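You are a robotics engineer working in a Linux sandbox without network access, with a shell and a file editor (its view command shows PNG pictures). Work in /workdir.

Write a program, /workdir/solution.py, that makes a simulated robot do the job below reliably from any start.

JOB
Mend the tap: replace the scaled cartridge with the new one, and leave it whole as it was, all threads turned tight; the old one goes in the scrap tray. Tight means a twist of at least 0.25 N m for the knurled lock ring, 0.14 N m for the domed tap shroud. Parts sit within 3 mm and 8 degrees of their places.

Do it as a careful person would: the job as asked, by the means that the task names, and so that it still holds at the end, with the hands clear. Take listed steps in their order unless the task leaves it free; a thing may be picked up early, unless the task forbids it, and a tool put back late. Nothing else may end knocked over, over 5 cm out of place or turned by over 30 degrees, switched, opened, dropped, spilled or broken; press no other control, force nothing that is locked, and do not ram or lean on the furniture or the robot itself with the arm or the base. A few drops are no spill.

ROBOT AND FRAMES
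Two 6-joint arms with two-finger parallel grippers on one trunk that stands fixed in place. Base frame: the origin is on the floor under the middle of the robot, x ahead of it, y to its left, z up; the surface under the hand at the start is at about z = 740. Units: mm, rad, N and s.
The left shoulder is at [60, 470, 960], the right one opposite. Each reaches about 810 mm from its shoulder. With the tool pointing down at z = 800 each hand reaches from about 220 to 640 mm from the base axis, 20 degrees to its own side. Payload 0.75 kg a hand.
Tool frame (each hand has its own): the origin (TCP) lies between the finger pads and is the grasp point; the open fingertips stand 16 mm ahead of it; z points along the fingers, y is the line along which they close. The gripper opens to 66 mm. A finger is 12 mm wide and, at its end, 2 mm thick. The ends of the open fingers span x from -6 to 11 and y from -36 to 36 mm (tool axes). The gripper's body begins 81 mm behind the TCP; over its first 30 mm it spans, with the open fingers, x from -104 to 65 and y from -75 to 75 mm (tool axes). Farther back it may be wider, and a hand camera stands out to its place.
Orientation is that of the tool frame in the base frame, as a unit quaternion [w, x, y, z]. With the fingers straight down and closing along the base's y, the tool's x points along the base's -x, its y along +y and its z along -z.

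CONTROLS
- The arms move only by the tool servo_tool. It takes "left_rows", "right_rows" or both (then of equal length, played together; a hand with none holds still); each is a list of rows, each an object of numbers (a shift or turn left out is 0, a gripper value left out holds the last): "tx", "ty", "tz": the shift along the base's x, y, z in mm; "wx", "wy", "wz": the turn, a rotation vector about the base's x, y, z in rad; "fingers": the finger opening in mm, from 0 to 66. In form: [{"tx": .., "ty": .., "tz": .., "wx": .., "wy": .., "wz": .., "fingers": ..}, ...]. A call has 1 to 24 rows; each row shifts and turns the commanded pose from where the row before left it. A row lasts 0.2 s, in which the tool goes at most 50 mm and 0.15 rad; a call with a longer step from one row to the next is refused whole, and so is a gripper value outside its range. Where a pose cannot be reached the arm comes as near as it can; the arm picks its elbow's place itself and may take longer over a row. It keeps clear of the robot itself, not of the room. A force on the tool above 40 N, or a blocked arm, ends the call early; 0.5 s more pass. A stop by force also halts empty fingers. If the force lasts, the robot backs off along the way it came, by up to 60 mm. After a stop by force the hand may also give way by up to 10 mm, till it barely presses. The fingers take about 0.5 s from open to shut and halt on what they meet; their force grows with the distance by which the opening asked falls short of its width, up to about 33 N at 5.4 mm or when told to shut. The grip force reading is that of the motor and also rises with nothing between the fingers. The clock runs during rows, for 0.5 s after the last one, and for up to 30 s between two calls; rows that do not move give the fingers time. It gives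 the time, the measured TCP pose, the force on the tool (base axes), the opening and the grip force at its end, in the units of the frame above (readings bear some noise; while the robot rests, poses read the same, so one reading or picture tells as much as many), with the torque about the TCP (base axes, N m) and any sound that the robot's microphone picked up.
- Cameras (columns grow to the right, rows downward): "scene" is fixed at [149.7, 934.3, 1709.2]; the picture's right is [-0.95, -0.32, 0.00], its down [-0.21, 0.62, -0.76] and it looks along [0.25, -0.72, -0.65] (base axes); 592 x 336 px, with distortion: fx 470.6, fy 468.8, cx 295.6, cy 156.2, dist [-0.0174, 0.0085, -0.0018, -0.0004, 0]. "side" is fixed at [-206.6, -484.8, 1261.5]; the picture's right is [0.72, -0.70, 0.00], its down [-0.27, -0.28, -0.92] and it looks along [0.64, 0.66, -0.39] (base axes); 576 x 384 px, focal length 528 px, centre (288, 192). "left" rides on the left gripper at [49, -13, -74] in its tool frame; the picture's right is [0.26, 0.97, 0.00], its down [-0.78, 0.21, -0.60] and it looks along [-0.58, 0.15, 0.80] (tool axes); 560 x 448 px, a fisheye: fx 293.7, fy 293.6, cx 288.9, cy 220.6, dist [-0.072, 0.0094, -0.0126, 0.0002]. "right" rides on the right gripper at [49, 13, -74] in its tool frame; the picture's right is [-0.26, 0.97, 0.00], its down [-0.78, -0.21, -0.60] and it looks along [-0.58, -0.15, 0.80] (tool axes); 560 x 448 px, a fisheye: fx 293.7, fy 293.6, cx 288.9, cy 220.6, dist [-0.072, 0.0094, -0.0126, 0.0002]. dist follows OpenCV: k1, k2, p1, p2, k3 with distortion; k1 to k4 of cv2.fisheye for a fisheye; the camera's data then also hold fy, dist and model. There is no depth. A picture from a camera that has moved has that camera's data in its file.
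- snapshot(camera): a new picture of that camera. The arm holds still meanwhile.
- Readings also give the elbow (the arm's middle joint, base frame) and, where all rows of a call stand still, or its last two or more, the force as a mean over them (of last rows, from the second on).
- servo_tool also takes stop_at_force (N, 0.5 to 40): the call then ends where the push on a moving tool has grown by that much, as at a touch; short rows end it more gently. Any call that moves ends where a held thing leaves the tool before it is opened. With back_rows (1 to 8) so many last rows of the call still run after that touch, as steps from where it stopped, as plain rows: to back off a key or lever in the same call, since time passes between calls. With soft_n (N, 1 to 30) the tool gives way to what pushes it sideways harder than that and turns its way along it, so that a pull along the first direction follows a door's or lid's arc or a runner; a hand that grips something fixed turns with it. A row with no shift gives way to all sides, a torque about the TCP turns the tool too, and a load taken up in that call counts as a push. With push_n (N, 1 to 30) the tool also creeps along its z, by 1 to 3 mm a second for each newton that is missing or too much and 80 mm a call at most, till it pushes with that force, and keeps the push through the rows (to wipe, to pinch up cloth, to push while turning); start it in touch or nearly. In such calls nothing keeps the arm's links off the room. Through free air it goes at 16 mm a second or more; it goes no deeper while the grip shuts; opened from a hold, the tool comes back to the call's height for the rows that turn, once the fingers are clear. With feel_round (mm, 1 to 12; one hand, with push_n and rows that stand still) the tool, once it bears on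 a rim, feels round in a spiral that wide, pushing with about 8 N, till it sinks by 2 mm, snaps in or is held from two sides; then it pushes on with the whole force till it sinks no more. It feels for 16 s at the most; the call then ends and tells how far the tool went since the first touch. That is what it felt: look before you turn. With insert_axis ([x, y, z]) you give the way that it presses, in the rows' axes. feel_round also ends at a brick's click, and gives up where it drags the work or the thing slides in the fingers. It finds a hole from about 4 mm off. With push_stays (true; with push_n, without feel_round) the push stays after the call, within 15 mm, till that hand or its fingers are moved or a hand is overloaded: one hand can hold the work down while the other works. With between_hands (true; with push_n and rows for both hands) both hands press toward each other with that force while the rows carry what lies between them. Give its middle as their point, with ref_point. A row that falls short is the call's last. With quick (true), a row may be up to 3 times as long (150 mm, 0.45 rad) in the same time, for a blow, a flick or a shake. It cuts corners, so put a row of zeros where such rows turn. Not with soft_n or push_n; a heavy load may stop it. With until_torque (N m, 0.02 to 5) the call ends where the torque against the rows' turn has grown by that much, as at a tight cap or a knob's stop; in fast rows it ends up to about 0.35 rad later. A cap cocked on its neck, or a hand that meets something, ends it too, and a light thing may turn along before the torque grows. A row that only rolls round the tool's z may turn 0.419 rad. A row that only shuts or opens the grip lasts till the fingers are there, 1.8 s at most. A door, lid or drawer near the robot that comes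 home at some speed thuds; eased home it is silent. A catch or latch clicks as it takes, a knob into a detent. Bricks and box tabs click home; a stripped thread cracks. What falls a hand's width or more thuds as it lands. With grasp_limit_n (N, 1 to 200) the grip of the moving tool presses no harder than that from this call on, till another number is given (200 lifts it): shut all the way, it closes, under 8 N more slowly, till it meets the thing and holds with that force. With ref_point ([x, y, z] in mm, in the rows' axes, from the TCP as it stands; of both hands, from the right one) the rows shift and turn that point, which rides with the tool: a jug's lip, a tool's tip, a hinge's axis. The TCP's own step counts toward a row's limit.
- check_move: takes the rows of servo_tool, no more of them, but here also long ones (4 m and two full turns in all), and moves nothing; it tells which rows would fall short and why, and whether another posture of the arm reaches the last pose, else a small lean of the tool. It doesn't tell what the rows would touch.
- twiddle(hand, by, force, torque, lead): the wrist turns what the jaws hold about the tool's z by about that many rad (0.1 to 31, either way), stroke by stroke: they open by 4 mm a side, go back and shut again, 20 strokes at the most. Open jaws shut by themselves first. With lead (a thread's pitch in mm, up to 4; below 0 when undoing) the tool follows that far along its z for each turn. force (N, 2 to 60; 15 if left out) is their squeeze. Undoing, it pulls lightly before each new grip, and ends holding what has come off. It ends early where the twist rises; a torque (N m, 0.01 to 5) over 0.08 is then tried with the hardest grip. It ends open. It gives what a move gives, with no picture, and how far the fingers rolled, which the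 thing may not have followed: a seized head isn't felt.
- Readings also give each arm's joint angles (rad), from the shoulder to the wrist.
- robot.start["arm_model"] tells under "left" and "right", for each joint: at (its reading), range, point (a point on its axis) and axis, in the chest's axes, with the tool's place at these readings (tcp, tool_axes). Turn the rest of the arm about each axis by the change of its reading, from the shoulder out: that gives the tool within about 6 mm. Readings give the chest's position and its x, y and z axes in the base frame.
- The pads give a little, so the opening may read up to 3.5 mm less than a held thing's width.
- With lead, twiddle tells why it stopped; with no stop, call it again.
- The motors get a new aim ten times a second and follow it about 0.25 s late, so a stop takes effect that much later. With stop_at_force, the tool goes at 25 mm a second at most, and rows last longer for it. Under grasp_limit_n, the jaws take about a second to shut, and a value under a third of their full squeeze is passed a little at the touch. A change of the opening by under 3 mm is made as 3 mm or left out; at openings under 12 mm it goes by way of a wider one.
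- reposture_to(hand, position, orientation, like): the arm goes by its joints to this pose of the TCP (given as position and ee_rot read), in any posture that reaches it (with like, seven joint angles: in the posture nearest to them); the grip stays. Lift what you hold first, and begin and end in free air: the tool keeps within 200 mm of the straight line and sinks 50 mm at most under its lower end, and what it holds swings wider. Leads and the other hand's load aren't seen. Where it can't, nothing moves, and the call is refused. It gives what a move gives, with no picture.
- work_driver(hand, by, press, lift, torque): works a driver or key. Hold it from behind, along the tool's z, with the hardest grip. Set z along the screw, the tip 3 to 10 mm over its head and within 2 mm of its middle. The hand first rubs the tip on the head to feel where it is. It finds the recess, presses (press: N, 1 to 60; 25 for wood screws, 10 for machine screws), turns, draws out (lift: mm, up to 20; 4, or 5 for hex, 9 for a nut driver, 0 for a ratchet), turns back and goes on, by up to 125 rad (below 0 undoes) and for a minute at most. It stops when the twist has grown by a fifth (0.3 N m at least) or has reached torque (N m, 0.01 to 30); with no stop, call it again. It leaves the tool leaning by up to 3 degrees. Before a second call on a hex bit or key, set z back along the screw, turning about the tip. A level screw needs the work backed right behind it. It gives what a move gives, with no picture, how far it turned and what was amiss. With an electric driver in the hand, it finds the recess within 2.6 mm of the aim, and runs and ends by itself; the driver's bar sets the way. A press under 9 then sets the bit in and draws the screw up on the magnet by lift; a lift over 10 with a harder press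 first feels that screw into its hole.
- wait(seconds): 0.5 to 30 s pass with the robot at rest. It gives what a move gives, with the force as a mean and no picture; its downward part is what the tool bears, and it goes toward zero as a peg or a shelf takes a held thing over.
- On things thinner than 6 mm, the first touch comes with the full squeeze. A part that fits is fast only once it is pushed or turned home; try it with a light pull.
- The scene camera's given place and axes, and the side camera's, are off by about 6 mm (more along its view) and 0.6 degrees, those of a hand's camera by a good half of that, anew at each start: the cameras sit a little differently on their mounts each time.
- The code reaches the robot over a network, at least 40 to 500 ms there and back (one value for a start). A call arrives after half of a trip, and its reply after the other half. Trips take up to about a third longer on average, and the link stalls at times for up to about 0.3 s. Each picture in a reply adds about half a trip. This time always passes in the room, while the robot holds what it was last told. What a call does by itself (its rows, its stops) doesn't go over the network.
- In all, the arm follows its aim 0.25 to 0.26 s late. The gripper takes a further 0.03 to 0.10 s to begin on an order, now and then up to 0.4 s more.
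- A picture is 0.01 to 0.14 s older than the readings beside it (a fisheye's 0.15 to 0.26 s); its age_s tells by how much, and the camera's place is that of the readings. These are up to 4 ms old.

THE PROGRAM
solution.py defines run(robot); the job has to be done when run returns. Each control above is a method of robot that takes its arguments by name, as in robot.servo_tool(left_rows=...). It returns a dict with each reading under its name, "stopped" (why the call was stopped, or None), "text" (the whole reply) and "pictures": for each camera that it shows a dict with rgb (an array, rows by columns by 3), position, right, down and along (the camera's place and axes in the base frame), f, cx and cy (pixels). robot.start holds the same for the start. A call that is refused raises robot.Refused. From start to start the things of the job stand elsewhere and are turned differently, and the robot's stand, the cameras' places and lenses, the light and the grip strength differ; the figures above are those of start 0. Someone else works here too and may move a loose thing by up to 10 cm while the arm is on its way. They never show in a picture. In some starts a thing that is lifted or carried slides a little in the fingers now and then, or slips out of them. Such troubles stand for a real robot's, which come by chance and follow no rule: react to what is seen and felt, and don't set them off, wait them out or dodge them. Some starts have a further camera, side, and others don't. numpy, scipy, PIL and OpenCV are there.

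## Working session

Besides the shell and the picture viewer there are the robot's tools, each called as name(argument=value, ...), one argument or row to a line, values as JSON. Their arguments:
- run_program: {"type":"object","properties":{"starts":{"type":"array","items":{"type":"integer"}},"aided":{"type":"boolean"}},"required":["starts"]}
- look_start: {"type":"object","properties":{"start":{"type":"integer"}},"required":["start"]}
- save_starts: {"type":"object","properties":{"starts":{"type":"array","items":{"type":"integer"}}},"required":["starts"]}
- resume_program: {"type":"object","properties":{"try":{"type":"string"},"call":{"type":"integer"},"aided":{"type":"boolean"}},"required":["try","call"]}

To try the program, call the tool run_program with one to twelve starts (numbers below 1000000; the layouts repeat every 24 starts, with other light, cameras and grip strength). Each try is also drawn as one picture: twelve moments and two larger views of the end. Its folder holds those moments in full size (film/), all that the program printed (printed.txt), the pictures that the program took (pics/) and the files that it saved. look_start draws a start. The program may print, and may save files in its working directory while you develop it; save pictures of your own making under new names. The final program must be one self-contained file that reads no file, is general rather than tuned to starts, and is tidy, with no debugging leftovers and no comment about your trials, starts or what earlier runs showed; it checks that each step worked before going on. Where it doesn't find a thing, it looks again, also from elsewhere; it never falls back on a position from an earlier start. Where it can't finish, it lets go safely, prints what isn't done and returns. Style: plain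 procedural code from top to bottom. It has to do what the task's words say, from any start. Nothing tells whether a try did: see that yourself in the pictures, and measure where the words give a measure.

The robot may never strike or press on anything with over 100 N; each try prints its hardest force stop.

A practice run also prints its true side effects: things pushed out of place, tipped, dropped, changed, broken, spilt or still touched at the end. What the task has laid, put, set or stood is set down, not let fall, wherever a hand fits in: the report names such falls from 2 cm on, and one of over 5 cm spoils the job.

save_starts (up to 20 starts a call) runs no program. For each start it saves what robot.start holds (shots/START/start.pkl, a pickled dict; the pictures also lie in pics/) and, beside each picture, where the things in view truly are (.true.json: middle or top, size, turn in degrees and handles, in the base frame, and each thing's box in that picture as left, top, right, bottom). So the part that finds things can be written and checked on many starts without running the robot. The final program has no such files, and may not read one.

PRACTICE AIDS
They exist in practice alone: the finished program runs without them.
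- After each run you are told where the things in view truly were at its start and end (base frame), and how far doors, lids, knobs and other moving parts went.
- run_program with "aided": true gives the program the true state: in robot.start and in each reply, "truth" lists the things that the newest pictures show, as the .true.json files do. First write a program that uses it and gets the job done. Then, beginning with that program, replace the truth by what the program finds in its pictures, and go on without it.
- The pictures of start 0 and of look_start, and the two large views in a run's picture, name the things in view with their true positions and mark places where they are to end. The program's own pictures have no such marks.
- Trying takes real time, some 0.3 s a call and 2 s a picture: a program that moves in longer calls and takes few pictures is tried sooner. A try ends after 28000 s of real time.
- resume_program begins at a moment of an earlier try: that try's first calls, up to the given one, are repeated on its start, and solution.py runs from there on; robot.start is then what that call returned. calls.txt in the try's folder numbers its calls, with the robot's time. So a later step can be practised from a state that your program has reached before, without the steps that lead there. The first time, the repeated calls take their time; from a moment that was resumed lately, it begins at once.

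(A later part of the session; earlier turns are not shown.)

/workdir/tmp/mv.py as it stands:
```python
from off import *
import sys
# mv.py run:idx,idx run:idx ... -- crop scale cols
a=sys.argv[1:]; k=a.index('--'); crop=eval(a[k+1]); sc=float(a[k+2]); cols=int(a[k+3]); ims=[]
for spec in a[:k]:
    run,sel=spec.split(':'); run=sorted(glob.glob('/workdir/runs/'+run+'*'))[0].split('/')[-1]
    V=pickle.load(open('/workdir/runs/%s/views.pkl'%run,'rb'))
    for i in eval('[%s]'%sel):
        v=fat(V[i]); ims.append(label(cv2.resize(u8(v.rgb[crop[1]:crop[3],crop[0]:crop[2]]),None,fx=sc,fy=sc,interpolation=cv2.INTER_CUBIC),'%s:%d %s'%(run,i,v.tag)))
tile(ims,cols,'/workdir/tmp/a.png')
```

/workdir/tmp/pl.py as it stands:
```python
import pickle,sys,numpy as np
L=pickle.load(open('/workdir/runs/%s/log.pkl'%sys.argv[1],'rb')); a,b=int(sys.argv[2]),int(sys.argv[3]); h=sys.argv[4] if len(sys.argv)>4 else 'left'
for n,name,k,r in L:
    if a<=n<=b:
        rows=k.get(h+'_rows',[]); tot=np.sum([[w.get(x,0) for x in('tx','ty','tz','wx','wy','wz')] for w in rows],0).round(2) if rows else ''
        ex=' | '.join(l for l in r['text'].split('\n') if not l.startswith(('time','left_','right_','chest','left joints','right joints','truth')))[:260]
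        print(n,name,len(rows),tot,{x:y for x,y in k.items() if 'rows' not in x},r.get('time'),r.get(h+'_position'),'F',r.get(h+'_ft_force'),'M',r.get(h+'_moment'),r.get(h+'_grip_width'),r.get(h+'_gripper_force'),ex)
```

```bash
cd /workdir; grep -v "found_near(\|take_off(\|pick_up(\|^CK\|stops so far: [0-9]*$" runs/026_start22/full.txt | cut -c1-165 | awk '/fit see_load new cartridge v42/{f=1} f' | head -150; python3 tmp/pl.py 026_start22 432 464 | cut -c1-330
```

```text
  fit see_load new cartridge v42 OK e 0.48 c 0.47 mid [324.4 452.5 789.7] tilt 3.5 moved [-0.6 -1.   0.6] | true d [ 0.6 -0.5  0.3] tilt 3 dyaw -0
  fit locate new cartridge v43 OK e 0.51 c 0.91 mid [326.1 451.2 779. ] tilt 0.0 moved [-0.9  0.2 -0. ] | true d [ 0.9 -0.2  0. ] tilt 0 dyaw -1
search(new cartridge) #474
  fit found_near new cartridge v46 OK e 0.50 c 0.88 mid [326.5 451.3 777.7] tilt 0.0 moved [ 0.5  0.2 -1.3] | true d [ 0.5 -0.3  1.3] tilt 0 dyaw -1
put_on(new cartridge) #484
  fit found_near new cartridge v49 OK e 0.50 c 0.89 mid [326.4 451.2 777.6] tilt 0.0 moved [-0.1 -0.1 -1.4] | true d [ 0.6 -0.2  1.4] tilt 0 dyaw -0
  fit locate new cartridge v50 OK e 0.50 c 0.91 mid [325.9 451.4 779. ] tilt 0.0 moved [-0.5  0.2 -0. ] | true d [ 1.1 -0.4  0. ] tilt 0 dyaw -1
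 fit see_load new cartridge v51 OK e 0.33 c 0.53 mid [517.4 128.7 947.5] tilt 3.3 moved [ 3.9 -2.7 -2. ] | true d [-3.9  1.6  5.5] tilt 0 dyaw -0
 fit see_load new cartridge v52 OK e 0.39 c 0.62 mid [513.  131.3 898.8] tilt 0.8 moved [-1.8  1.1 -2.5] | true d [-2.5  1.   4.2] tilt 2 dyaw -0
 sink(new cartridge, [513. 131. 885.], R) #519
  -> True z-seat -0.1
 fit found_on_tap new cartridge v55 OK e 0.42 c 0.76 mid [515.4 130.2 867.7] tilt 0.9 moved [ 0.4 -0.2  2.7] | true d [0.1 0.2 2.3] tilt 0 dyaw -180
  draw_off(new cartridge) #543
  set_down(left, [330. 450. 740.]) #547
   fit see_load new cartridge v56 OK e 0.48 c 0.58 mid [331.2 451.2 804.6] tilt 2.2 moved [1.7 0.4 0.3] | true d [-1.2 -0.5  1.4] tilt 1 dyaw 180
   fit locate new cartridge v57 OK e 0.52 c 0.91 mid [325.4 450.  779. ] tilt 0.0 moved [-3.3 -1.   0. ] | true d [ 0.6 -0.2 -0. ] tilt 0 dyaw -179
Trying again: the new cartridge did not sit right.
free_hand(left) #557
search(new cartridge) #561
  fit found_near new cartridge v60 OK e 0.47 c 0.89 mid [325.9 450.  777.8] tilt 0.0 moved [ 0.5  0.  -1.2] | true d [ 0.1 -0.3  1.2] tilt 0 dyaw 1
put_on(new cartridge) #571
  fit found_near new cartridge v63 OK e 0.49 c 0.89 mid [325.9 449.9 777.7] tilt 0.1 moved [ 0.  -0.1 -1.3] | true d [ 0.1 -0.2  1.3] tilt 0 dyaw 0
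  fit locate new cartridge v64 OK e 0.51 c 0.91 mid [325.3 450.3 779. ] tilt 0.0 moved [-0.6  0.3 -0. ] | true d [ 0.7 -0.5  0. ] tilt 0 dyaw -0
 fit see_load new cartridge v65 OK e 0.37 c 0.55 mid [515.7 128.9 948.6] tilt 1.5 moved [ 1.  -0.9 -1.3] | true d [-1.2  0.4  1.4] tilt 0 dyaw 1
 fit see_load new cartridge v66 NO e 0.26 c 0.74 mid [511.6 131.3 886. ] tilt 8.8 moved [ -3.9   1.4 -14.7] | true d [ 2.9 -0.9 16. ] tilt 2 dyaw -1
Trying again: the new cartridge cannot be made out in the hand.
free_hand(left) #613
 draw_off(new cartridge) #614
 set_down(left, [330. 450. 740.]) #616
     ~#617 left hand out of reach, approached as far as the arm can: row 4 (row 4: joint 2, 5 at its end (1 is at the shoulder); short by 16.0 mm and 0.157 rad) | st
     ~#618 left hand out of reach, approached as far as the arm can: row 11 (row 11: the arm can't take that pose from this posture; short by 4.0 mm and 0.14 rad) | 
  fit see_load new cartridge v67 OK e 0.41 c 0.70 mid [336.6 447.8 812.6] tilt 15.5 moved [-2.3  0.1 -0.9] | true d [-2.1 -1.   1.4] tilt 21
  search(new cartridge) #628
    fit found_near new cartridge v70 OK e 0.48 c 0.90 mid [326.8 449.5 777.8] tilt 0.3 moved [-6.7 -0.8 -2.8] | true d [-0.   0.1  1.2] tilt 0 dyaw 3
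search(new cartridge) #638
  fit found_near new cartridge v73 OK e 0.50 c 0.90 mid [326.9 449.6 777.8] tilt 0.0 moved [ 0.1  0.1 -1.2] | true d [-0.1  0.   1.2] tilt 0 dyaw -0
put_on(new cartridge) #648
  fit found_near new cartridge v76 OK e 0.48 c 0.90 mid [326.9 449.5 778.1] tilt 0.1 moved [ 0.  -0.  -0.9] | true d [-0.1  0.1  0.9] tilt 0 dyaw 0
  fit locate new cartridge v77 OK e 0.49 c 0.89 mid [326.4 449.5 779. ] tilt 0.0 moved [-0.5 -0.   0. ] | true d [ 0.4  0.1 -0. ] tilt 0 dyaw -0
 fit see_load new cartridge v78 OK e 0.35 c 0.53 mid [517.5 130.5 947.3] tilt 3.7 moved [ 1.4 -0.1 -5.2] | true d [-2.   0.8  5.7] tilt 1 dyaw 0
 fit see_load new cartridge v79 OK e 0.39 c 0.61 mid [515.9 129.4 900.5] tilt 0.2 moved [ 1.  -0.9  0.1] | true d [-2.4  1.   5.5] tilt 4 dyaw -0
 sink(new cartridge, [513. 131. 887.], R) #687
  -> True z-seat 0.4
 fit found_on_tap new cartridge v82 OK e 0.41 c 0.76 mid [515.  130.2 869.1] tilt 0.8 moved [ 0.  -0.2  4.1] | true d [ 0.5 -0.8  1.9] tilt 1 dyaw -180
  draw_off(new cartridge) #711
  set_down(left, [330. 450. 740.]) #714
   fit see_load new cartridge v83 OK e 0.49 c 0.58 mid [330.3 449.2 805.8] tilt 1.1 moved [1.8 0.2 0. ] | true d [-1.3 -0.5  1.2] tilt 0 dyaw 180
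   fit locate new cartridge v84 OK e 0.53 c 0.88 mid [329.9 449.2 779. ] tilt 0.0 moved [-0.5 -0.7 -0. ] | true d [ 1.1 -0.5  0. ] tilt 0 dyaw -180
Trying again: the new cartridge did not sit right.
free_hand(left) #724
search(new cartridge) #728
  fit found_near new cartridge v87 OK e 0.49 c 0.88 mid [330.6 449.2 777.4] tilt 0.0 moved [ 0.7 -0.  -1.6] | true d [ 0.4 -0.5  1.6] tilt 0 dyaw 0
put_on(new cartridge) #738
  fit found_near new cartridge v90 OK e 0.49 c 0.89 mid [330.7 449.3 777.7] tilt 0.0 moved [ 0.   0.  -1.3] | true d [ 0.3 -0.6  1.3] tilt 0 dyaw -0
  fit locate new cartridge v91 OK e 0.48 c 0.90 mid [330.1 449.6 779. ] tilt 0.0 moved [-0.6  0.3  0. ] | true d [ 0.9 -0.9 -0. ] tilt 0 dyaw -1
 fit see_load new cartridge v92 OK e 0.35 c 0.53 mid [517.9 128.3 944.5] tilt 4.4 moved [ 3.2 -1.1 -5. ] | true d [-3.4  1.   5.5] tilt 0 dyaw 0
 fit see_load new cartridge v93 OK e 0.37 c 0.63 mid [514.6 130.5 896.6] tilt 1.5 moved [ 0.4 -0.4 -2.2] | true d [-3.1  0.9  7.4] tilt 4 dyaw -1
 sink(new cartridge, [511. 132. 889.], R) #780
  -> True z-seat -0.1
 fit found_on_tap new cartridge v96 OK e 0.40 c 0.78 mid [513.9 130.8 869.9] tilt 1.4 moved [-1.1  0.4  4.9] | true d [-0.4 -0.5  2.1] tilt 2 dyaw 178
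  draw_off(new cartridge) #803
  set_down(left, [330. 450. 740.]) #807
   fit see_load new cartridge v97 OK e 0.41 c 0.53 mid [331.  450.5 804.4] tilt 0.1 moved [ 1.6  0.8 -3.2] | true d [-2.  -0.   5.6] tilt 3 dyaw -180
   fit locate new cartridge v98 OK e 0.48 c 0.90 mid [324.5 448.5 779. ] tilt 0.0 moved [-1.8 -1.3  0. ] | true d [ 0.5  0.1 -0. ] tilt 0 dyaw -180
Trying again: the new cartridge did not sit right.
free_hand(left) #819
search(new cartridge) #823
  fit found_near new cartridge v101 OK e 0.49 c 0.89 mid [325.  448.4 777.4] tilt 0.0 moved [ 0.6 -0.  -1.6] | true d [-0.1  0.1  1.6] tilt 0 dyaw -0
put_on(new cartridge) #833
  fit found_near new cartridge v104 OK e 0.49 c 0.89 mid [324.9 448.4 777.4] tilt 0.1 moved [-0.1  0.  -1.6] | true d [0.1 0.1 1.6] tilt 0 dyaw 0
  fit locate new cartridge v105 OK e 0.49 c 0.90 mid [324.5 448.8 779. ] tilt 0.0 moved [-0.4  0.4 -0. ] | true d [ 0.4 -0.3  0. ] tilt 0 dyaw 0
 fit see_load new cartridge v106 OK e 0.37 c 0.52 mid [516.5 129.2 951.6] tilt 1.6 moved [ 2.2 -0.9 -1.5] | true d [-2.   1.2  1.4] tilt 0 dyaw 2
 fit see_load new cartridge v107 OK e 0.43 c 0.60 mid [514.4 130.4 903.8] tilt 1.2 moved [-0.5  0.1  0.1] | true d [-0.9  0.   1.2] tilt 1 dyaw 0
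 sink(new cartridge, [515. 130. 883.], R) #886
  -> True z-seat -1.3
 fit found_on_tap new cartridge v110 OK e 0.42 c 0.71 mid [515.4 130.5 864.1] tilt 2.5 moved [ 0.4  0.2 -0.9] | true d [ 0.1 -1.2  1.9] tilt 2 dyaw -179
put_on(thrust washer) #906
  fit locate thrust washer v111 OK e 0.73 c 0.83 mid [311.6 220.3 743. ] tilt 0.0 moved [-0.1  0.   0. ] | true d [ 0.1 -0.3 -0. ] tilt 0
 fit see_load thrust washer v112 OK e 0.50 c 0.46 mid [512.1 130.5 915.7] tilt 1.4 moved [-1.5  0.5 -0.2] | true d [-0.1 -0.1  0.3] tilt 1
 fit see_load thrust washer v113 NO e 0.45 c 0.24 mid [515.1 130.6 891.9] tilt 4.6 moved [-0.1 -0.3  0.1] | true d [-0.1 -0.2  0.1] tilt 0
Trying again: the thrust washer cannot be made out in the hand.
free_hand(left) #936
 draw_off(thrust washer) #937
 set_down(left, [310. 220. 740.]) #939
  fit see_load thrust washer v114 OK e 0.68 c 0.63 mid [306.3 221.3 757.5] tilt 1.9 moved [ 0.5 -0.6 -0.8] | true d [-0.6 -0.3  1.5] tilt 2
  fit locate thrust washer v115 OK e 0.77 c 0.89 mid [310.1 219.9 743. ] tilt 0.0 moved [-1.1  0.7  0. ] | true d [-0.4  0.1 -0. ] tilt 0
search(thrust washer) #951
  fit found_near thrust washer v118 OK e 0.80 c 0.92 mid [309.9 219.9 743.5] tilt 0.1 moved [-0.1  0.   0.5] | true d [-0.2  0.  -0.5] tilt 0
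put_on(thrust washer) #961
  fit locate thrust washer v119 OK e 0.73 c 0.83 mid [310. 220. 743.] tilt 0.0 moved [0.1 0.  0. ] | true d [-0.3 -0.  -0. ] tilt 0
 fit see_load thrust washer v120 OK e 0.52 c 0.43 mid [514.8 131.6 914.5] tilt 0.6 moved [-0.7  0.8  0.7] | true d [ 0.2 -0.3 -0.5] tilt 0
 fit see_load thrust washer v121 NO e 0.52 c 0.25 mid [515.6 131.1 891.8] tilt 2.3 moved [ 0.4  0.6 -0.8] | true d [0.4 0.2 0.2] tilt 1
Trying again: the thrust washer cannot be made out in the hand.
free_hand(left) #987
 draw_off(thrust washer) #988
 set_down(left, [310. 220. 740.]) #990
  fit see_load thrust washer v122 OK e 0.66 c 0.61 mid [307.4 223.2 763.8] tilt 0.5 moved [ 0.8  0.1 -1.1] | true d [ 0.3 -0.2  0.2] tilt 1
  fit locate thrust washer v123 OK e 0.74 c 0.86 mid [310.8 218.6 743. ] tilt 0.0 moved [ 0.2 -0.6  0. ] | true d [-0.1  0.3 -0. ] tilt 0
search(thrust washer) #1002
  fit found_near thrust washer v126 OK e 0.81 c 0.92 mid [310.8 218.7 743.4] tilt 0.2 moved [-0.1  0.   0.4] | true d [-0.1  0.3 -0.4] tilt 0
put_on(thrust washer) #1012
  fit locate thrust washer v127 OK e 0.72 c 0.84 mid [310.8 218.7 743. ] tilt 0.0 moved [0.1 0.  0. ] | true d [-0.2  0.3 -0. ] tilt 0
 fit see_load thrust washer v128 OK e 0.50 c 0.44 mid [513.9 130.9 913.9] tilt 2.4 moved [-0.1  0.7 -0.6] | true d [ 0.1 -0.6  0.1] tilt 0
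 fit see_load thrust washer v129 OK e 0.52 c 0.38 mid [515.6 130.6 892.2] tilt 0.2 moved [0.  0.4 0.3] | true d [-0.5 -0.3 -0.2] tilt 2
 sink(thrust washer, [517. 130. 879.], R) #1041
  -> True z-seat -0.5
 fit found_on_tap thrust washer v132 OK e 0.39 c 0.36 mid [515.8 129.8 864.8] tilt 1.4 moved [ 0.8 -0.6 -0.2] | true d [ 0.1 -0.4  1.2] tilt 2
put_on(lock ring) #1058
  fit locate lock ring v133 OK e 0.70 c 0.97 mid [479.3 330.8 753.9] tilt 0.0 moved [-0.1  0.   0. ] | true d [ 0.2 -0.1  0.1] tilt 0
 fit see_load lock ring v134 OK e 0.57 c 0.92 mid [515.2 130.2 924.9] tilt 1.2 moved [-0.5  0.1  0.3] | true d [-0.2  0.2  0.1] tilt 0
 fit see_load lock ring v135 OK e 0.49 c 0.89 mid [515.3 130.  885. ] tilt 0.1 moved [ 0.5 -0.2 -0.1] | true d [-0.3  0.3 -0. ] tilt 1
 sink(lock ring, [515. 130. 866.], R) #1086
  -> True z-seat 4.6
 screw_on(lock ring) #1091
 fit found_on_tap lock ring v138 OK e 0.45 c 0.82 mid [514.9 130.4 858.8] tilt 0.5 moved [-0.1  0.   0.5] | true d [ 0.1 -0.  -0.8] tilt 0
put_on(hot limit ring) #1182
  fit locate hot limit ring v139 OK e 0.63 c 0.82 mid [410.9 396.4 744.5] tilt 0.0 moved [-0.1 -0.1  0. ] | true d [ 0.2 -0.2 -0.5] tilt 0
 fit see_load hot limit ring v140 OK e 0.46 c 0.69 mid [514.7 131.5 916.4] tilt 3.7 moved [-0.2  0.5 -1.1] | true d [-0.7 -0.2  1.6] tilt 0
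 fit see_load hot limit ring v141 OK e 0.43 c 0.52 mid [515.  130.5 893.1] tilt 0.8 moved [0.  0.2 0.6] | true d [ 0.  -0.2  0.9] tilt 4
 sink(hot limit ring, [520. 130. 890.], R) #1206
  -> True z-seat -1.3
 fit found_on_tap hot limit ring v144 OK e 0.46 c 0.55 mid [514.9 129.6 877.5] tilt 0.6 moved [-0.1 -0.7  1. ] | true d [ 0.1  0.7 -1.5] tilt 0
put_on(shroud) #1222
  fit locate shroud v145 OK e 0.63 c 0.47 mid [379.5 299.9 763.6] tilt 0.0 moved [-0.1  0.   0. ] | true d [ 0.8 -0.5  0.4] tilt 0
 fit see_load shroud v146 OK e 0.49 c 0.31 mid [515.2 130.3 935.2] tilt 0.8 moved [-0.1  0.2  0.3] | true d [ 0.8 -0.9 -0.2] tilt 1
 fit see_load shroud v147 OK e 0.48 c 0.27 mid [515.5 129.9 901.6] tilt 0.5 moved [ 0.1 -0.1 -0.1] | true d [ 0.5 -0.5 -0.6] tilt 0
 sink(shroud, [516. 130. 866.], R) #1247
  -> False z-seat 32.5
 draw_off(shroud) #1248
 fit see_load shroud v148 OK e 0.49 c 0.32 mid [514.4 130.5 934.9] tilt 1.0 moved [0.1 0.1 0.4] | true d [ 0.6 -0.2 -0.9] tilt 1
 fit see_load shroud v149 OK e 0.48 c 0.26 mid [514.4 130.3 899.3] tilt 0.4 moved [-0.2  0.  -0.3] | true d [ 0.6  0.  -0.3] tilt 0
 sink(shroud, [516. 130. 866.], R) #1274
  -> True z-seat 2.9
 screw_on(shroud) #1279
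 fit found_on_tap shroud v152 OK e 0.42 c 0.47 mid [515.1 130.4 863.5] tilt 0.7 moved [ 0.1  0.  -0.1] | true d [-0.1 -0.   0.5] tilt 0
put_on(lever) #1378
  fit locate lever v153 OK e 0.58 c 0.73 mid [447.1 557.7 752.5] tilt 0.0 moved [ 0.2 -0.1 -0. ] | true d [ 0.2 -0.1 -0.5] tilt 0 dyaw -1
 fit see_load lever v154 OK e 0.43 c 0.73 mid [516.5 130.1 924.4] tilt 2.2 moved [ 0.8 -0.3 -0.8] | true d [-0.5 -0.4  0.6] tilt 0 dyaw -0
 fit see_load lever v155 OK e 0.43 c 0.74 mid [515.9 130.  922.5] tilt 1.5 moved [ 0.2  0.  -0.1] | true d [-0.9  0.3  2.5] tilt 2 dyaw 1
 sink(lever, [517. 130. 909.], R) #1401
  -> True z-seat 0.4
 press_home(lever) #1407
 fit found_on_tap lever v158 NO e 0.26 c 0.67 mid [517.2 130.5 900.7] tilt 12.7 moved [ 2.2  0.1 -0.8] | true d [-1.9 -0.6  2.3] tilt 0 dyaw -17
Trying again: the lever is not on the tap.
free_hand(left) #1440
    ~#1444 stops so far: 2 | stopped in row 4 (left hand): the arm was blocked; the commanded pose is now the measured one
search(lever) #1444
    ~#1446 left hand out of reach, approached as far as the arm can: row 2 (row 2: joint 3 at its end (1 is at the shoulder); short by 3.0 mm and 0.087 rad) | stops 
    ~#1449 left hand out of reach, approached as far as the arm can: row 2 (row 2: joint 3 at its end (1 is at the shoulder); short by 3.0 mm and 0.087 rad) | stops 
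    ~#1452 left hand out of reach, approached as far as the arm can: row 2 (row 2: joint 3 at its end (1 is at the shoulder); short by 3.0 mm and 0.087 rad) | stops 
432 servo_tool 2 [ 1.38  1.88 -2.73  0.    0.    0.01] {} 796.3 [521.6, 127.2, 917.9] F [-3.0, 3.9, -7.0] M [-0.1, -0.05, -0.11] 22.5 33.2 
433 servo_tool 2 [ 1.82  1.64 -1.22 -0.    0.    0.01] {} 797.5 [521.3, 127.2, 918.4] F [-3.0, 1.9, -6.6] M [-0.14, -0.06, -0.11] 22.5 33.4 
434 servo_tool 2 [ 1.52  2.06 -1.8  -0.    0.    0.01] {} 798.6 [521.2, 127.1, 918.7] F [-2.1, 3.3, -6.5] M [-0.07, -0.07, -0.13] 22.5 33.2 
435 servo_tool 2 [ 1.68  2.08 -1.62 -0.    0.    0.01] {} 799.9 [521.4, 127.1, 919.1] F [-2.6, 3.5, -5.0] M [-0.09, -0.03, -0.11] 22.5 33.1 
436 servo_tool 2 [ 0.6   2.76 -4.28  0.01  0.01  0.01] {} 801.1 [521.4, 127.0, 919.4] F [-4.0, 3.0, -5.1] M [-0.07, -0.05, -0.07] 22.5 33.1 
437 servo_tool 2 [ 1.64  2.05 -1.93  0.    0.    0.01] {} 802.3 [521.1, 126.6, 919.8] F [-4.1, 3.2, -6.0] M [-0.11, -0.04, -0.11] 22.5 32.8 
438 servo_tool 10 [ 0.38  4.35 -1.13 -0.05 -0.07 -0.  ] {} 805.1 [521.0, 126.6, 920.2] F [-2.0, 2.6, -5.7] M [-0.03, -0.02, -0.03] 22.5 32.8 
439 servo_tool 7 [-8.100e-01  5.300e-01  3.027e+01  0.000e+00  0.000e+00 -1.000e-02] {} 807.5 [521.0, 126.4, 920.7] F [-2.0, 2.1, -5.3] M [-0.05, 0.0, -0.06] 22.5 33.1 
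440 servo_tool 7 [-7.75  5.27  5.14  0.06  0.08  0.01] {} 809.6 [522.8, 133.6, 921.6] F [-6.3, 5.6, -8.2] M [-0.02, -0.12, -0.06] 22.5 33.0 
441 servo_tool 8 [-4.370e+00 -3.710e+00  4.642e+01 -3.000e-02 -5.000e-02 -1.000e-02] {} 812.0 [517.8, 154.1, 974.0] F [-4.7, 4.0, -7.9] M [-0.01, -0.11, -0.07] 22.5 33.4 
442 servo_tool 2 [  0.27 -18.5   -7.    -0.02  -0.04  -0.03] {} 813.2 [516.9, 137.7, 974.2] F [0.5, 0.3, -0.9] M [0.06, 0.11, 0.04] 22.5 33.1 
443 servo_tool 2 [ 2.66 -5.2  -4.15 -0.01 -0.02 -0.01] {} 814.3 [516.9, 137.6, 974.3] F [-0.2, -0.4, -0.6] M [0.13, 0.05, 0.09] 22.5 33.2 
444 servo_tool 2 [ 2.7  -5.15 -4.76 -0.01 -0.02 -0.01] {} 815.5 [520.9, 130.9, 974.2] F [3.7, -3.6, 4.7] M [0.03, 0.12, 0.11] 22.5 33.3 
445 servo_tool 2 [ 0.43  0.91 -3.71  0.    0.   -0.  ] {} 816.7 [520.8, 130.8, 974.1] F [3.6, -2.2, 4.1] M [0.03, 0.12, 0.07] 22.5 33.2 
446 servo_tool 2 [-0.31  1.22 -3.89  0.01  0.01  0.01] {} 817.8 [523.3, 129.2, 966.5] F [4.1, -3.0, 4.0] M [0.01, 0.1, 0.07] 22.5 32.5 
447 servo_tool 2 [-0.9   0.95  4.53  0.    0.    0.  ] {} 819.0 [523.2, 129.1, 966.3] F [4.0, -2.2, 4.4] M [0.02, 0.1, 0.08] 22.5 33.0 
448 servo_tool 2 [-2.51  2.14  0.17  0.01  0.01  0.  ] {} 820.1 [523.2, 129.0, 966.1] F [3.2, -2.3, 4.4] M [-0.03, 0.14, 0.06] 22.5 33.2 
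449 servo_tool 2 [-2.39  2.43  0.74  0.01  0.01  0.  ] {} 821.4 [523.1, 128.9, 966.0] F [3.5, -2.4, 3.6] M [0.03, 0.14, 0.07] 22.5 33.1 
450 servo_tool 2 [-2.6   2.17  1.25  0.01  0.01  0.  ] {} 822.5 [523.3, 128.9, 965.7] F [3.7, -1.8, 3.8] M [0.02, 0.08, 0.05] 22.5 33.2 
451 servo_tool 2 [-2.72  2.22  1.39  0.01  0.01  0.  ] {} 823.7 [523.2, 128.8, 965.6] F [3.5, -3.2, 3.5] M [0.0, 0.1, 0.09] 22.5 33.4 
452 servo_tool 1 [0 0 0 0 0 0] {} 824.7 [523.2, 128.7, 965.5] F [4.3, -3.1, 4.0] M [0.01, 0.1, 0.07] 22.5 33.4 
453 snapshot 0  {'camera': 'left'} None None F None M None None None taken
454 servo_tool 8 [-5.490e+00 -3.000e-02 -4.545e+01  2.000e-02  1.000e-02 -4.000e-02] {} 827.8 [523.2, 128.4, 965.0] F [2.8, -1.4, 2.9] M [0.02, 0.05, 0.06] 22.5 33.2 
455 servo_tool 3 [-7.200e-01  6.300e-01 -5.623e+01  6.000e-02  8.000e-02 -1.000e-02] {} 829.2 [517.3, 132.7, 924.2] F [3.9, -2.6, 3.3] M [-0.09, -0.08, 0.09] 22.5 32.5 
456 servo_tool 2 [-1.114e+01  8.740e+00 -5.300e-01 -6.000e-02 -7.000e-02  1.000e-02] {} 830.4 [517.2, 132.6, 924.0] F [3.9, -2.7, 3.7] M [-0.13, -0.07, 0.08] 22.5 32.7 
457 servo_tool 2 [ 9.120e+00 -4.900e-01 -1.661e+01 -1.000e-02 -1.000e-02 -0.000e+00] {} 831.6 [517.1, 132.5, 923.8] F [4.6, -2.8, 3.3] M [-0.09, -0.06, 0.1] 22.5 33.2 
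458 servo_tool 2 [ 4.92 -3.15 -4.62 -0.01 -0.02 -0.  ] {} 832.7 [516.9, 132.2, 923.7] F [4.1, -2.4, 3.5] M [-0.1, -0.07, 0.05] 22.5 32.8 
459 servo_tool 2 [ 5.09 -2.9  -4.54 -0.01 -0.02 -0.  ] {} 833.9 [516.8, 132.2, 923.6] F [3.9, -2.6, 2.7] M [-0.07, -0.06, 0.09] 22.5 32.8 
460 servo_tool 2 [-1.494e+01  1.147e+01  5.500e-01 -5.000e-02 -7.000e-02  1.000e-02] {} 835.5 [516.5, 131.8, 923.4] F [0.1, -0.4, -0.2] M [-0.04, -0.11, 0.04] 22.5 33.1 stops so far: 1 | stopped in row 2 (left hand): the arm was blocked; the commanded pose is now the measured one
461 servo_tool 3 [0. 0. 0. 0. 0. 0.] {} 836.9 [516.5, 131.8, 923.3] F [0.7, -1.0, -0.5] M [0.01, -0.09, 0.0] 22.5 32.8 stops so far: 1
462 servo_tool 7 [ 4.300e+00  2.990e+00  1.793e+01 -6.000e-02 -8.000e-02  1.000e-02] {} 839.1 [521.5, 129.6, 934.7] F [9.0, -6.4, 1.6] M [-0.08, -0.08, -0.04] 22.5 32.9 stops so far: 1
463 servo_tool 6 [ 3.00e-02 -1.14e+00  2.76e+01  1.00e-02  2.00e-02  1.00e-02] {} 840.2 [521.6, 129.6, 927.7] F [-8.6, 6.2, -8.3] M [0.11, 0.03, -0.07] 22.5 32.9 left hand out of reach, approached as far as the arm can: row 1 (row 1: the arm is stretched; short by 4.0 mm and 0.017 rad) | stops so far: 1
464 servo_tool 3 [-1.939e+01  1.385e+01 -4.800e+01  1.200e-01  1.600e-01 -1.000e-02] {} 841.8 [504.9, 143.4, 909.8] F [-3.9, 2.5, 10.2] M [-0.25, -0.11, 0.11] 22.5 33.1 stops so far: 1
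```

```bash
cd /workdir; python3 tmp/pl.py 026_start22 1400 1444 | cut -c1-250; tail -22 runs/026_start22/full.txt | cut -c1-200
```

```text
1400 snapshot 0  {'camera': 'left'} None None F None M None None None taken
1401 servo_tool 2 [-3.57 -4.27 -1.21  0.01  0.01 -0.  ] {} 2507.0 [522.4, 132.4, 928.8] F [-15.2, 11.7, -3.6] M [-0.14, -0.07, -0.13] 38.2 32.7 stops so far: 1
1402 servo_tool 9 [-0.83  0.31 -4.02 -0.   -0.01  0.  ] {} 2509.6 [523.1, 132.3, 916.2] F [16.8, -11.2, 0.3] M [0.05, 0.09, -0.13] 38.2 32.7 stops so far: 1
1403 servo_tool 6 [ 0.43  0.17 -8.01 -0.    0.    0.  ] {} 2511.6 [523.6, 132.2, 909.3] F [19.2, -12.5, 2.6] M [0.04, 0.02, -0.06] 38.2 33.1 stops so far: 1
1404 servo_tool 6 [-0.4  -0.86 -6.    0.   -0.   -0.  ] {} 2513.5 [523.5, 132.1, 908.9] F [17.9, -11.8, 5.2] M [0.08, 0.01, -0.1] 38.2 32.6 stops so far: 1
1405 servo_tool 3 [ 3.3   2.61  3.6  -0.   -0.01  0.01] {} 2514.9 [522.8, 132.5, 911.1] F [-8.8, 5.4, -3.7] M [0.01, -0.21, 0.0] 38.2 33.0 stops so far: 1
1406 servo_tool 2 [0 0 0 0 0 0] {} 2516.2 [524.2, 131.9, 910.8] F [11.7, -9.0, 2.1] M [0.04, 0.18, -0.01] 60.1 0.0 stops so far: 1
1407 servo_tool 5 [-5.04  7.73 10.71  0.05  0.07  0.02] {} 2518.0 [516.6, 137.0, 926.4] F [-0.2, 0.5, 0.8] M [0.1, 0.05, -0.04] 60.1 0.1 stops so far: 1
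1408 servo_tool 3 [-2.734e+01  1.770e+01 -3.883e+01  1.300e-01  1.900e-01  1.000e-02] {} 2519.4 [488.1, 152.3, 888.2] F [3.4, -3.9, 2.0] M [0.13, 0.07, -0.1] 60.4 0.9 stops so far: 1
1409 servo_tool 5 [ 2.912e+01 -2.308e+01  8.368e+01 -1.800e-01 -2.800e-01 -5.000e-02] {} 2521.1 [522.4, 135.5, 955.2] F [1.1, -1.6, -4.1] M [-0.01, 0.12, 0.07] 60.1 0.1 stops so far: 1
1410 servo_tool 2 [0 0 0 0 0 0] {'grasp_limit_n': 15} 2525.1 [523.4, 135.5, 959.5] F [-0.6, 1.8, -4.1] M [0.11, 0.05, 0.08] 0.0 10.1 stops so far: 1
1411 servo_tool 2 [  2.06  -4.42 -15.68   0.     0.     0.  ] {} 2526.3 [525.3, 132.6, 955.4] F [11.1, -7.5, 6.9] M [0.0, -0.08, -0.08] 0.0 10.5 stops so far: 1
1412 servo_tool 2 [-4.6   1.87  5.74 -0.01 -0.01 -0.01] {} 2527.4 [522.7, 133.5, 961.5] F [11.2, -7.5, 7.1] M [-0.04, -0.12, 0.14] 0.0 10.1 stops so far: 1
1413 servo_tool 2 [-4.900e-01 -3.500e-01 -1.082e+01 -0.000e+00  0.000e+00  1.000e-02] {} 2528.7 [522.5, 132.7, 953.0] F [10.3, -6.4, 6.4] M [0.08, 0.07, -0.08] 0.0 9.9 stops so far: 1
1414 servo_tool 2 [ 0.16  1.08 -3.66 -0.01 -0.01 -0.01] {} 2529.8 [522.7, 132.0, 949.9] F [10.4, -6.8, 6.9] M [0.11, 0.07, 0.1] 0.0 10.2 stops so far: 1
1415 servo_tool 2 [ 2.45  4.51 -0.91 -0.01 -0.01  0.  ] {} 2531.0 [523.3, 131.8, 948.5] F [8.0, -7.1, 6.5] M [0.1, 0.07, 0.09] 0.0 9.8 stops so far: 1
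1416 servo_tool 2 [-1.05  0.48  0.28 -0.   -0.01  0.01] {} 2532.2 [523.3, 131.8, 948.5] F [8.3, -5.8, 6.1] M [0.07, 0.09, 0.12] 0.0 9.8 stops so far: 1
1417 servo_tool 2 [-1.11  0.4   0.27 -0.   -0.01 -0.  ] {} 2533.3 [523.4, 131.8, 948.4] F [7.4, -5.8, 6.6] M [0.1, 0.07, 0.14] 0.0 10.0 stops so far: 1
1418 servo_tool 2 [-1.11  0.58  0.34 -0.   -0.01 -0.  ] {} 2534.6 [523.4, 131.7, 948.4] F [7.3, -5.0, 5.7] M [0.05, 0.09, 0.12] 0.0 10.0 stops so far: 1
1419 servo_tool 2 [-1.08  0.78  0.32 -0.   -0.01 -0.  ] {} 2535.8 [523.5, 131.7, 948.3] F [6.8, -6.2, 5.3] M [0.05, 0.01, 0.12] 0.0 10.1 stops so far: 1
1420 servo_tool 2 [-1.14  0.89  0.38 -0.   -0.01 -0.  ] {} 2536.9 [523.5, 131.7, 948.3] F [5.7, -5.4, 5.5] M [0.05, 0.07, 0.12] 0.0 9.4 stops so far: 1
1421 servo_tool 10 [-1.100e-01  4.900e-01 -1.923e+01 -0.000e+00 -1.000e-02 -1.000e-02] {} 2539.7 [523.6, 131.6, 948.1] F [6.7, -4.3, 4.4] M [0.06, 0.04, 0.11] 0.0 10.2 stops so far: 1
1422 servo_tool 12 [ 0.13 -0.14 -6.    0.   -0.   -0.  ] {} 2542.8 [523.8, 131.5, 948.0] F [4.6, -4.2, 4.7] M [0.05, 0.06, 0.12] 0.0 10.1 stops so far: 1
1423 servo_tool 14 [ 0.12 -0.15 -6.    0.   -0.   -0.  ] {} 2546.4 [523.9, 131.4, 947.8] F [5.2, -2.6, 3.0] M [0.05, 0.02, 0.09] 0.0 10.1 stops so far: 1
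1424 servo_tool 16 [ 0.15 -0.12 -6.    0.   -0.   -0.  ] {} 2550.5 [524.0, 131.4, 947.5] F [3.4, -2.7, 2.9] M [0.04, 0.04, 0.08] 0.0 10.1 stops so far: 1
1425 servo_tool 18 [ 0.13 -0.15 -6.   -0.    0.    0.01] {} 2554.8 [523.9, 131.3, 947.2] F [2.7, -1.5, 3.6] M [0.07, 0.03, 0.06] 0.0 10.2 stops so far: 1
1426 servo_tool 20 [ 1.83  2.2  -6.    0.   -0.    0.  ] {} 2559.6 [523.9, 131.2, 946.9] F [1.8, -2.9, 1.9] M [0.0, 0.04, 0.1] 0.0 10.1 stops so far: 1
1427 servo_tool 21 [ 0.16 -0.11 -5.99  0.    0.   -0.  ] {} 2564.6 [524.1, 131.3, 946.5] F [1.7, -1.7, 2.3] M [0.01, -0.02, 0.08] 0.0 10.0 stops so far: 1
1428 servo_tool 24 [-0.4  -0.89 -5.99 -0.    0.   -0.  ] {} 2570.2 [524.1, 131.3, 946.2] F [2.4, -1.3, 1.5] M [0.02, 0.03, 0.07] 0.0 10.0 stops so far: 1
1429 servo_tool 4 [-1.330e+00 -2.870e+00  5.326e+01  1.000e-02  2.000e-02 -0.000e+00] {} 2571.7 [524.1, 131.3, 946.1] F [1.9, -0.8, 1.9] M [0.03, 0.03, 0.06] 0.0 10.3 stops so far: 1
1430 servo_tool 4 [-9.400e-01  1.440e+00  2.404e+01 -2.000e-02 -3.000e-02  1.000e-02] {} 2573.3 [524.2, 131.7, 948.2] F [-5.3, 4.7, -7.5] M [-0.13, -0.04, 0.08] 0.0 9.7 stops so far: 1
1431 servo_tool 2 [0 0 0 0 0 0] {} 2575.0 [524.2, 131.7, 948.7] F [-5.3, 4.3, -8.1] M [-0.11, -0.02, 0.05] 66.0 0.2 stops so far: 1
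1432 servo_tool 7 [-2.437e+01 -5.500e+00  1.928e+01  2.000e-02 -3.400e-01  2.500e-01] {} 2577.2 [511.5, 115.5, 974.4] F [0.7, -0.2, -4.6] M [0.05, 0.18, -0.09] 66.0 0.0 stops so far: 1
1433 servo_tool 1 [0 0 0 0 0 0] {} 2578.1 [511.6, 115.5, 974.9] F [0.9, -0.2, -5.1] M [0.05, 0.16, -0.06] 66.0 0.0 stops so far: 1
1434 snapshot 0  {'camera': 'left'} None None F None M None None None taken
1435 servo_tool 10 [-2.4  31.39 -3.94 -0.12 -0.09 -0.9 ] {} 2581.4 [530.8, 133.6, 989.5] F [-12.0, 7.1, -10.8] M [-0.04, -0.13, 0.15] 66.0 0.0 stops so far: 1
1436 servo_tool 1 [0 0 0 0 0 0] {} 2582.6 [530.8, 133.6, 989.7] F [-10.7, 5.9, -10.8] M [0.02, -0.07, 0.13] 66.0 0.0 stops so far: 1
1437 snapshot 0  {'camera': 'left'} None None F None M None None None taken
1438 servo_tool 12 [-11.55  16.14 -19.77  -0.11  -0.3   -0.91] {} 2586.3 [526.9, 157.0, 983.9] F [-2.3, 0.3, 2.2] M [0.07, 0.0, 0.16] 66.0 0.0 stops so far: 1
1439 servo_tool 1 [0 0 0 0 0 0] {} 2587.2 [526.9, 157.1, 983.6] F [-2.6, -0.2, 2.1] M [0.04, -0.03, 0.19] 66.0 0.1 stops so far: 1
1440 snapshot 0  {'camera': 'left'} None None F None M None None None taken
1441 servo_tool 3 [ 2.81  2.54 -6.19  0.01  0.01  0.01] {} 2590.2 [526.8, 157.1, 983.3] F [-1.6, -0.8, 2.7] M [0.07, -0.05, 0.16] 66.0 0.1 stops so far: 1
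1442 servo_tool 3 [-0.09  0.   -0.31 -0.    0.    0.  ] {} 2591.5 [526.8, 157.2, 983.0] F [-0.7, 0.4, 3.1] M [0.06, -0.02, 0.17] 66.0 0.0 stops so far: 1
1443 servo_tool 2 [0 0 0 0 0 0] {} 2592.8 [527.0, 157.3, 982.5] F [-1.1, -1.0, 1.9] M [0.05, 0.0, 0.16] 66.0 0.1 stops so far: 1
1444 servo_tool 4 [-4.520e+00  1.206e+01 -3.052e+01  5.000e-02  1.400e-01  1.000e-02] {} 2594.9 [527.3, 157.2, 979.7] F [-9.9, 4.5, -4.7] M [-0.02, 0.08, -0.07] 66.0 0.0 stops so far: 2 | stopped in row 4 (left hand): the arm was blocked; the command
     ~#1515 stops so far: 2
     ~#1516 stops so far: 2
     ~#1517 stops so far: 2
     ~#1518 stops so far: 2
     ~#1519 stops so far: 2
     ~#1520 stops so far: 2
     ~#1521 stops so far: 2
     ~#1522 stops so far: 2
     ~#1523 stops so far: 2
     ~#1524 stops so far: 2
    ~#1525 stops so far: 2
    ~#1526 stops so far: 2
    ~#1527 stops so far: 2
    ~#1529 stops so far: 2
    ~#1530 stops so far: 2
    ~#1532 stops so far: 2
    ~#1533 stops so far: 2
 fit found_on_tap lever v168 OK e 0.31 c 0.60 mid [514.3 130.5 901.8] tilt 3.2 moved [-0.7 -0.1 -1.4] | true d [ 0.4 -0.  -2.8] tilt 5 dyaw -21
The tap is mended.
   ~#1535 stops so far: 2
   ~#1536 stops so far: 2
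cpu 195 calls 1536 views 169
```

```bash
cd /workdir/tmp; python3 mv.py 026_start0:24,25,36,47 026_start22:39,51,79,107 -- "(130,100,450,448)" 1.2 4
```

```text
(no output)
```

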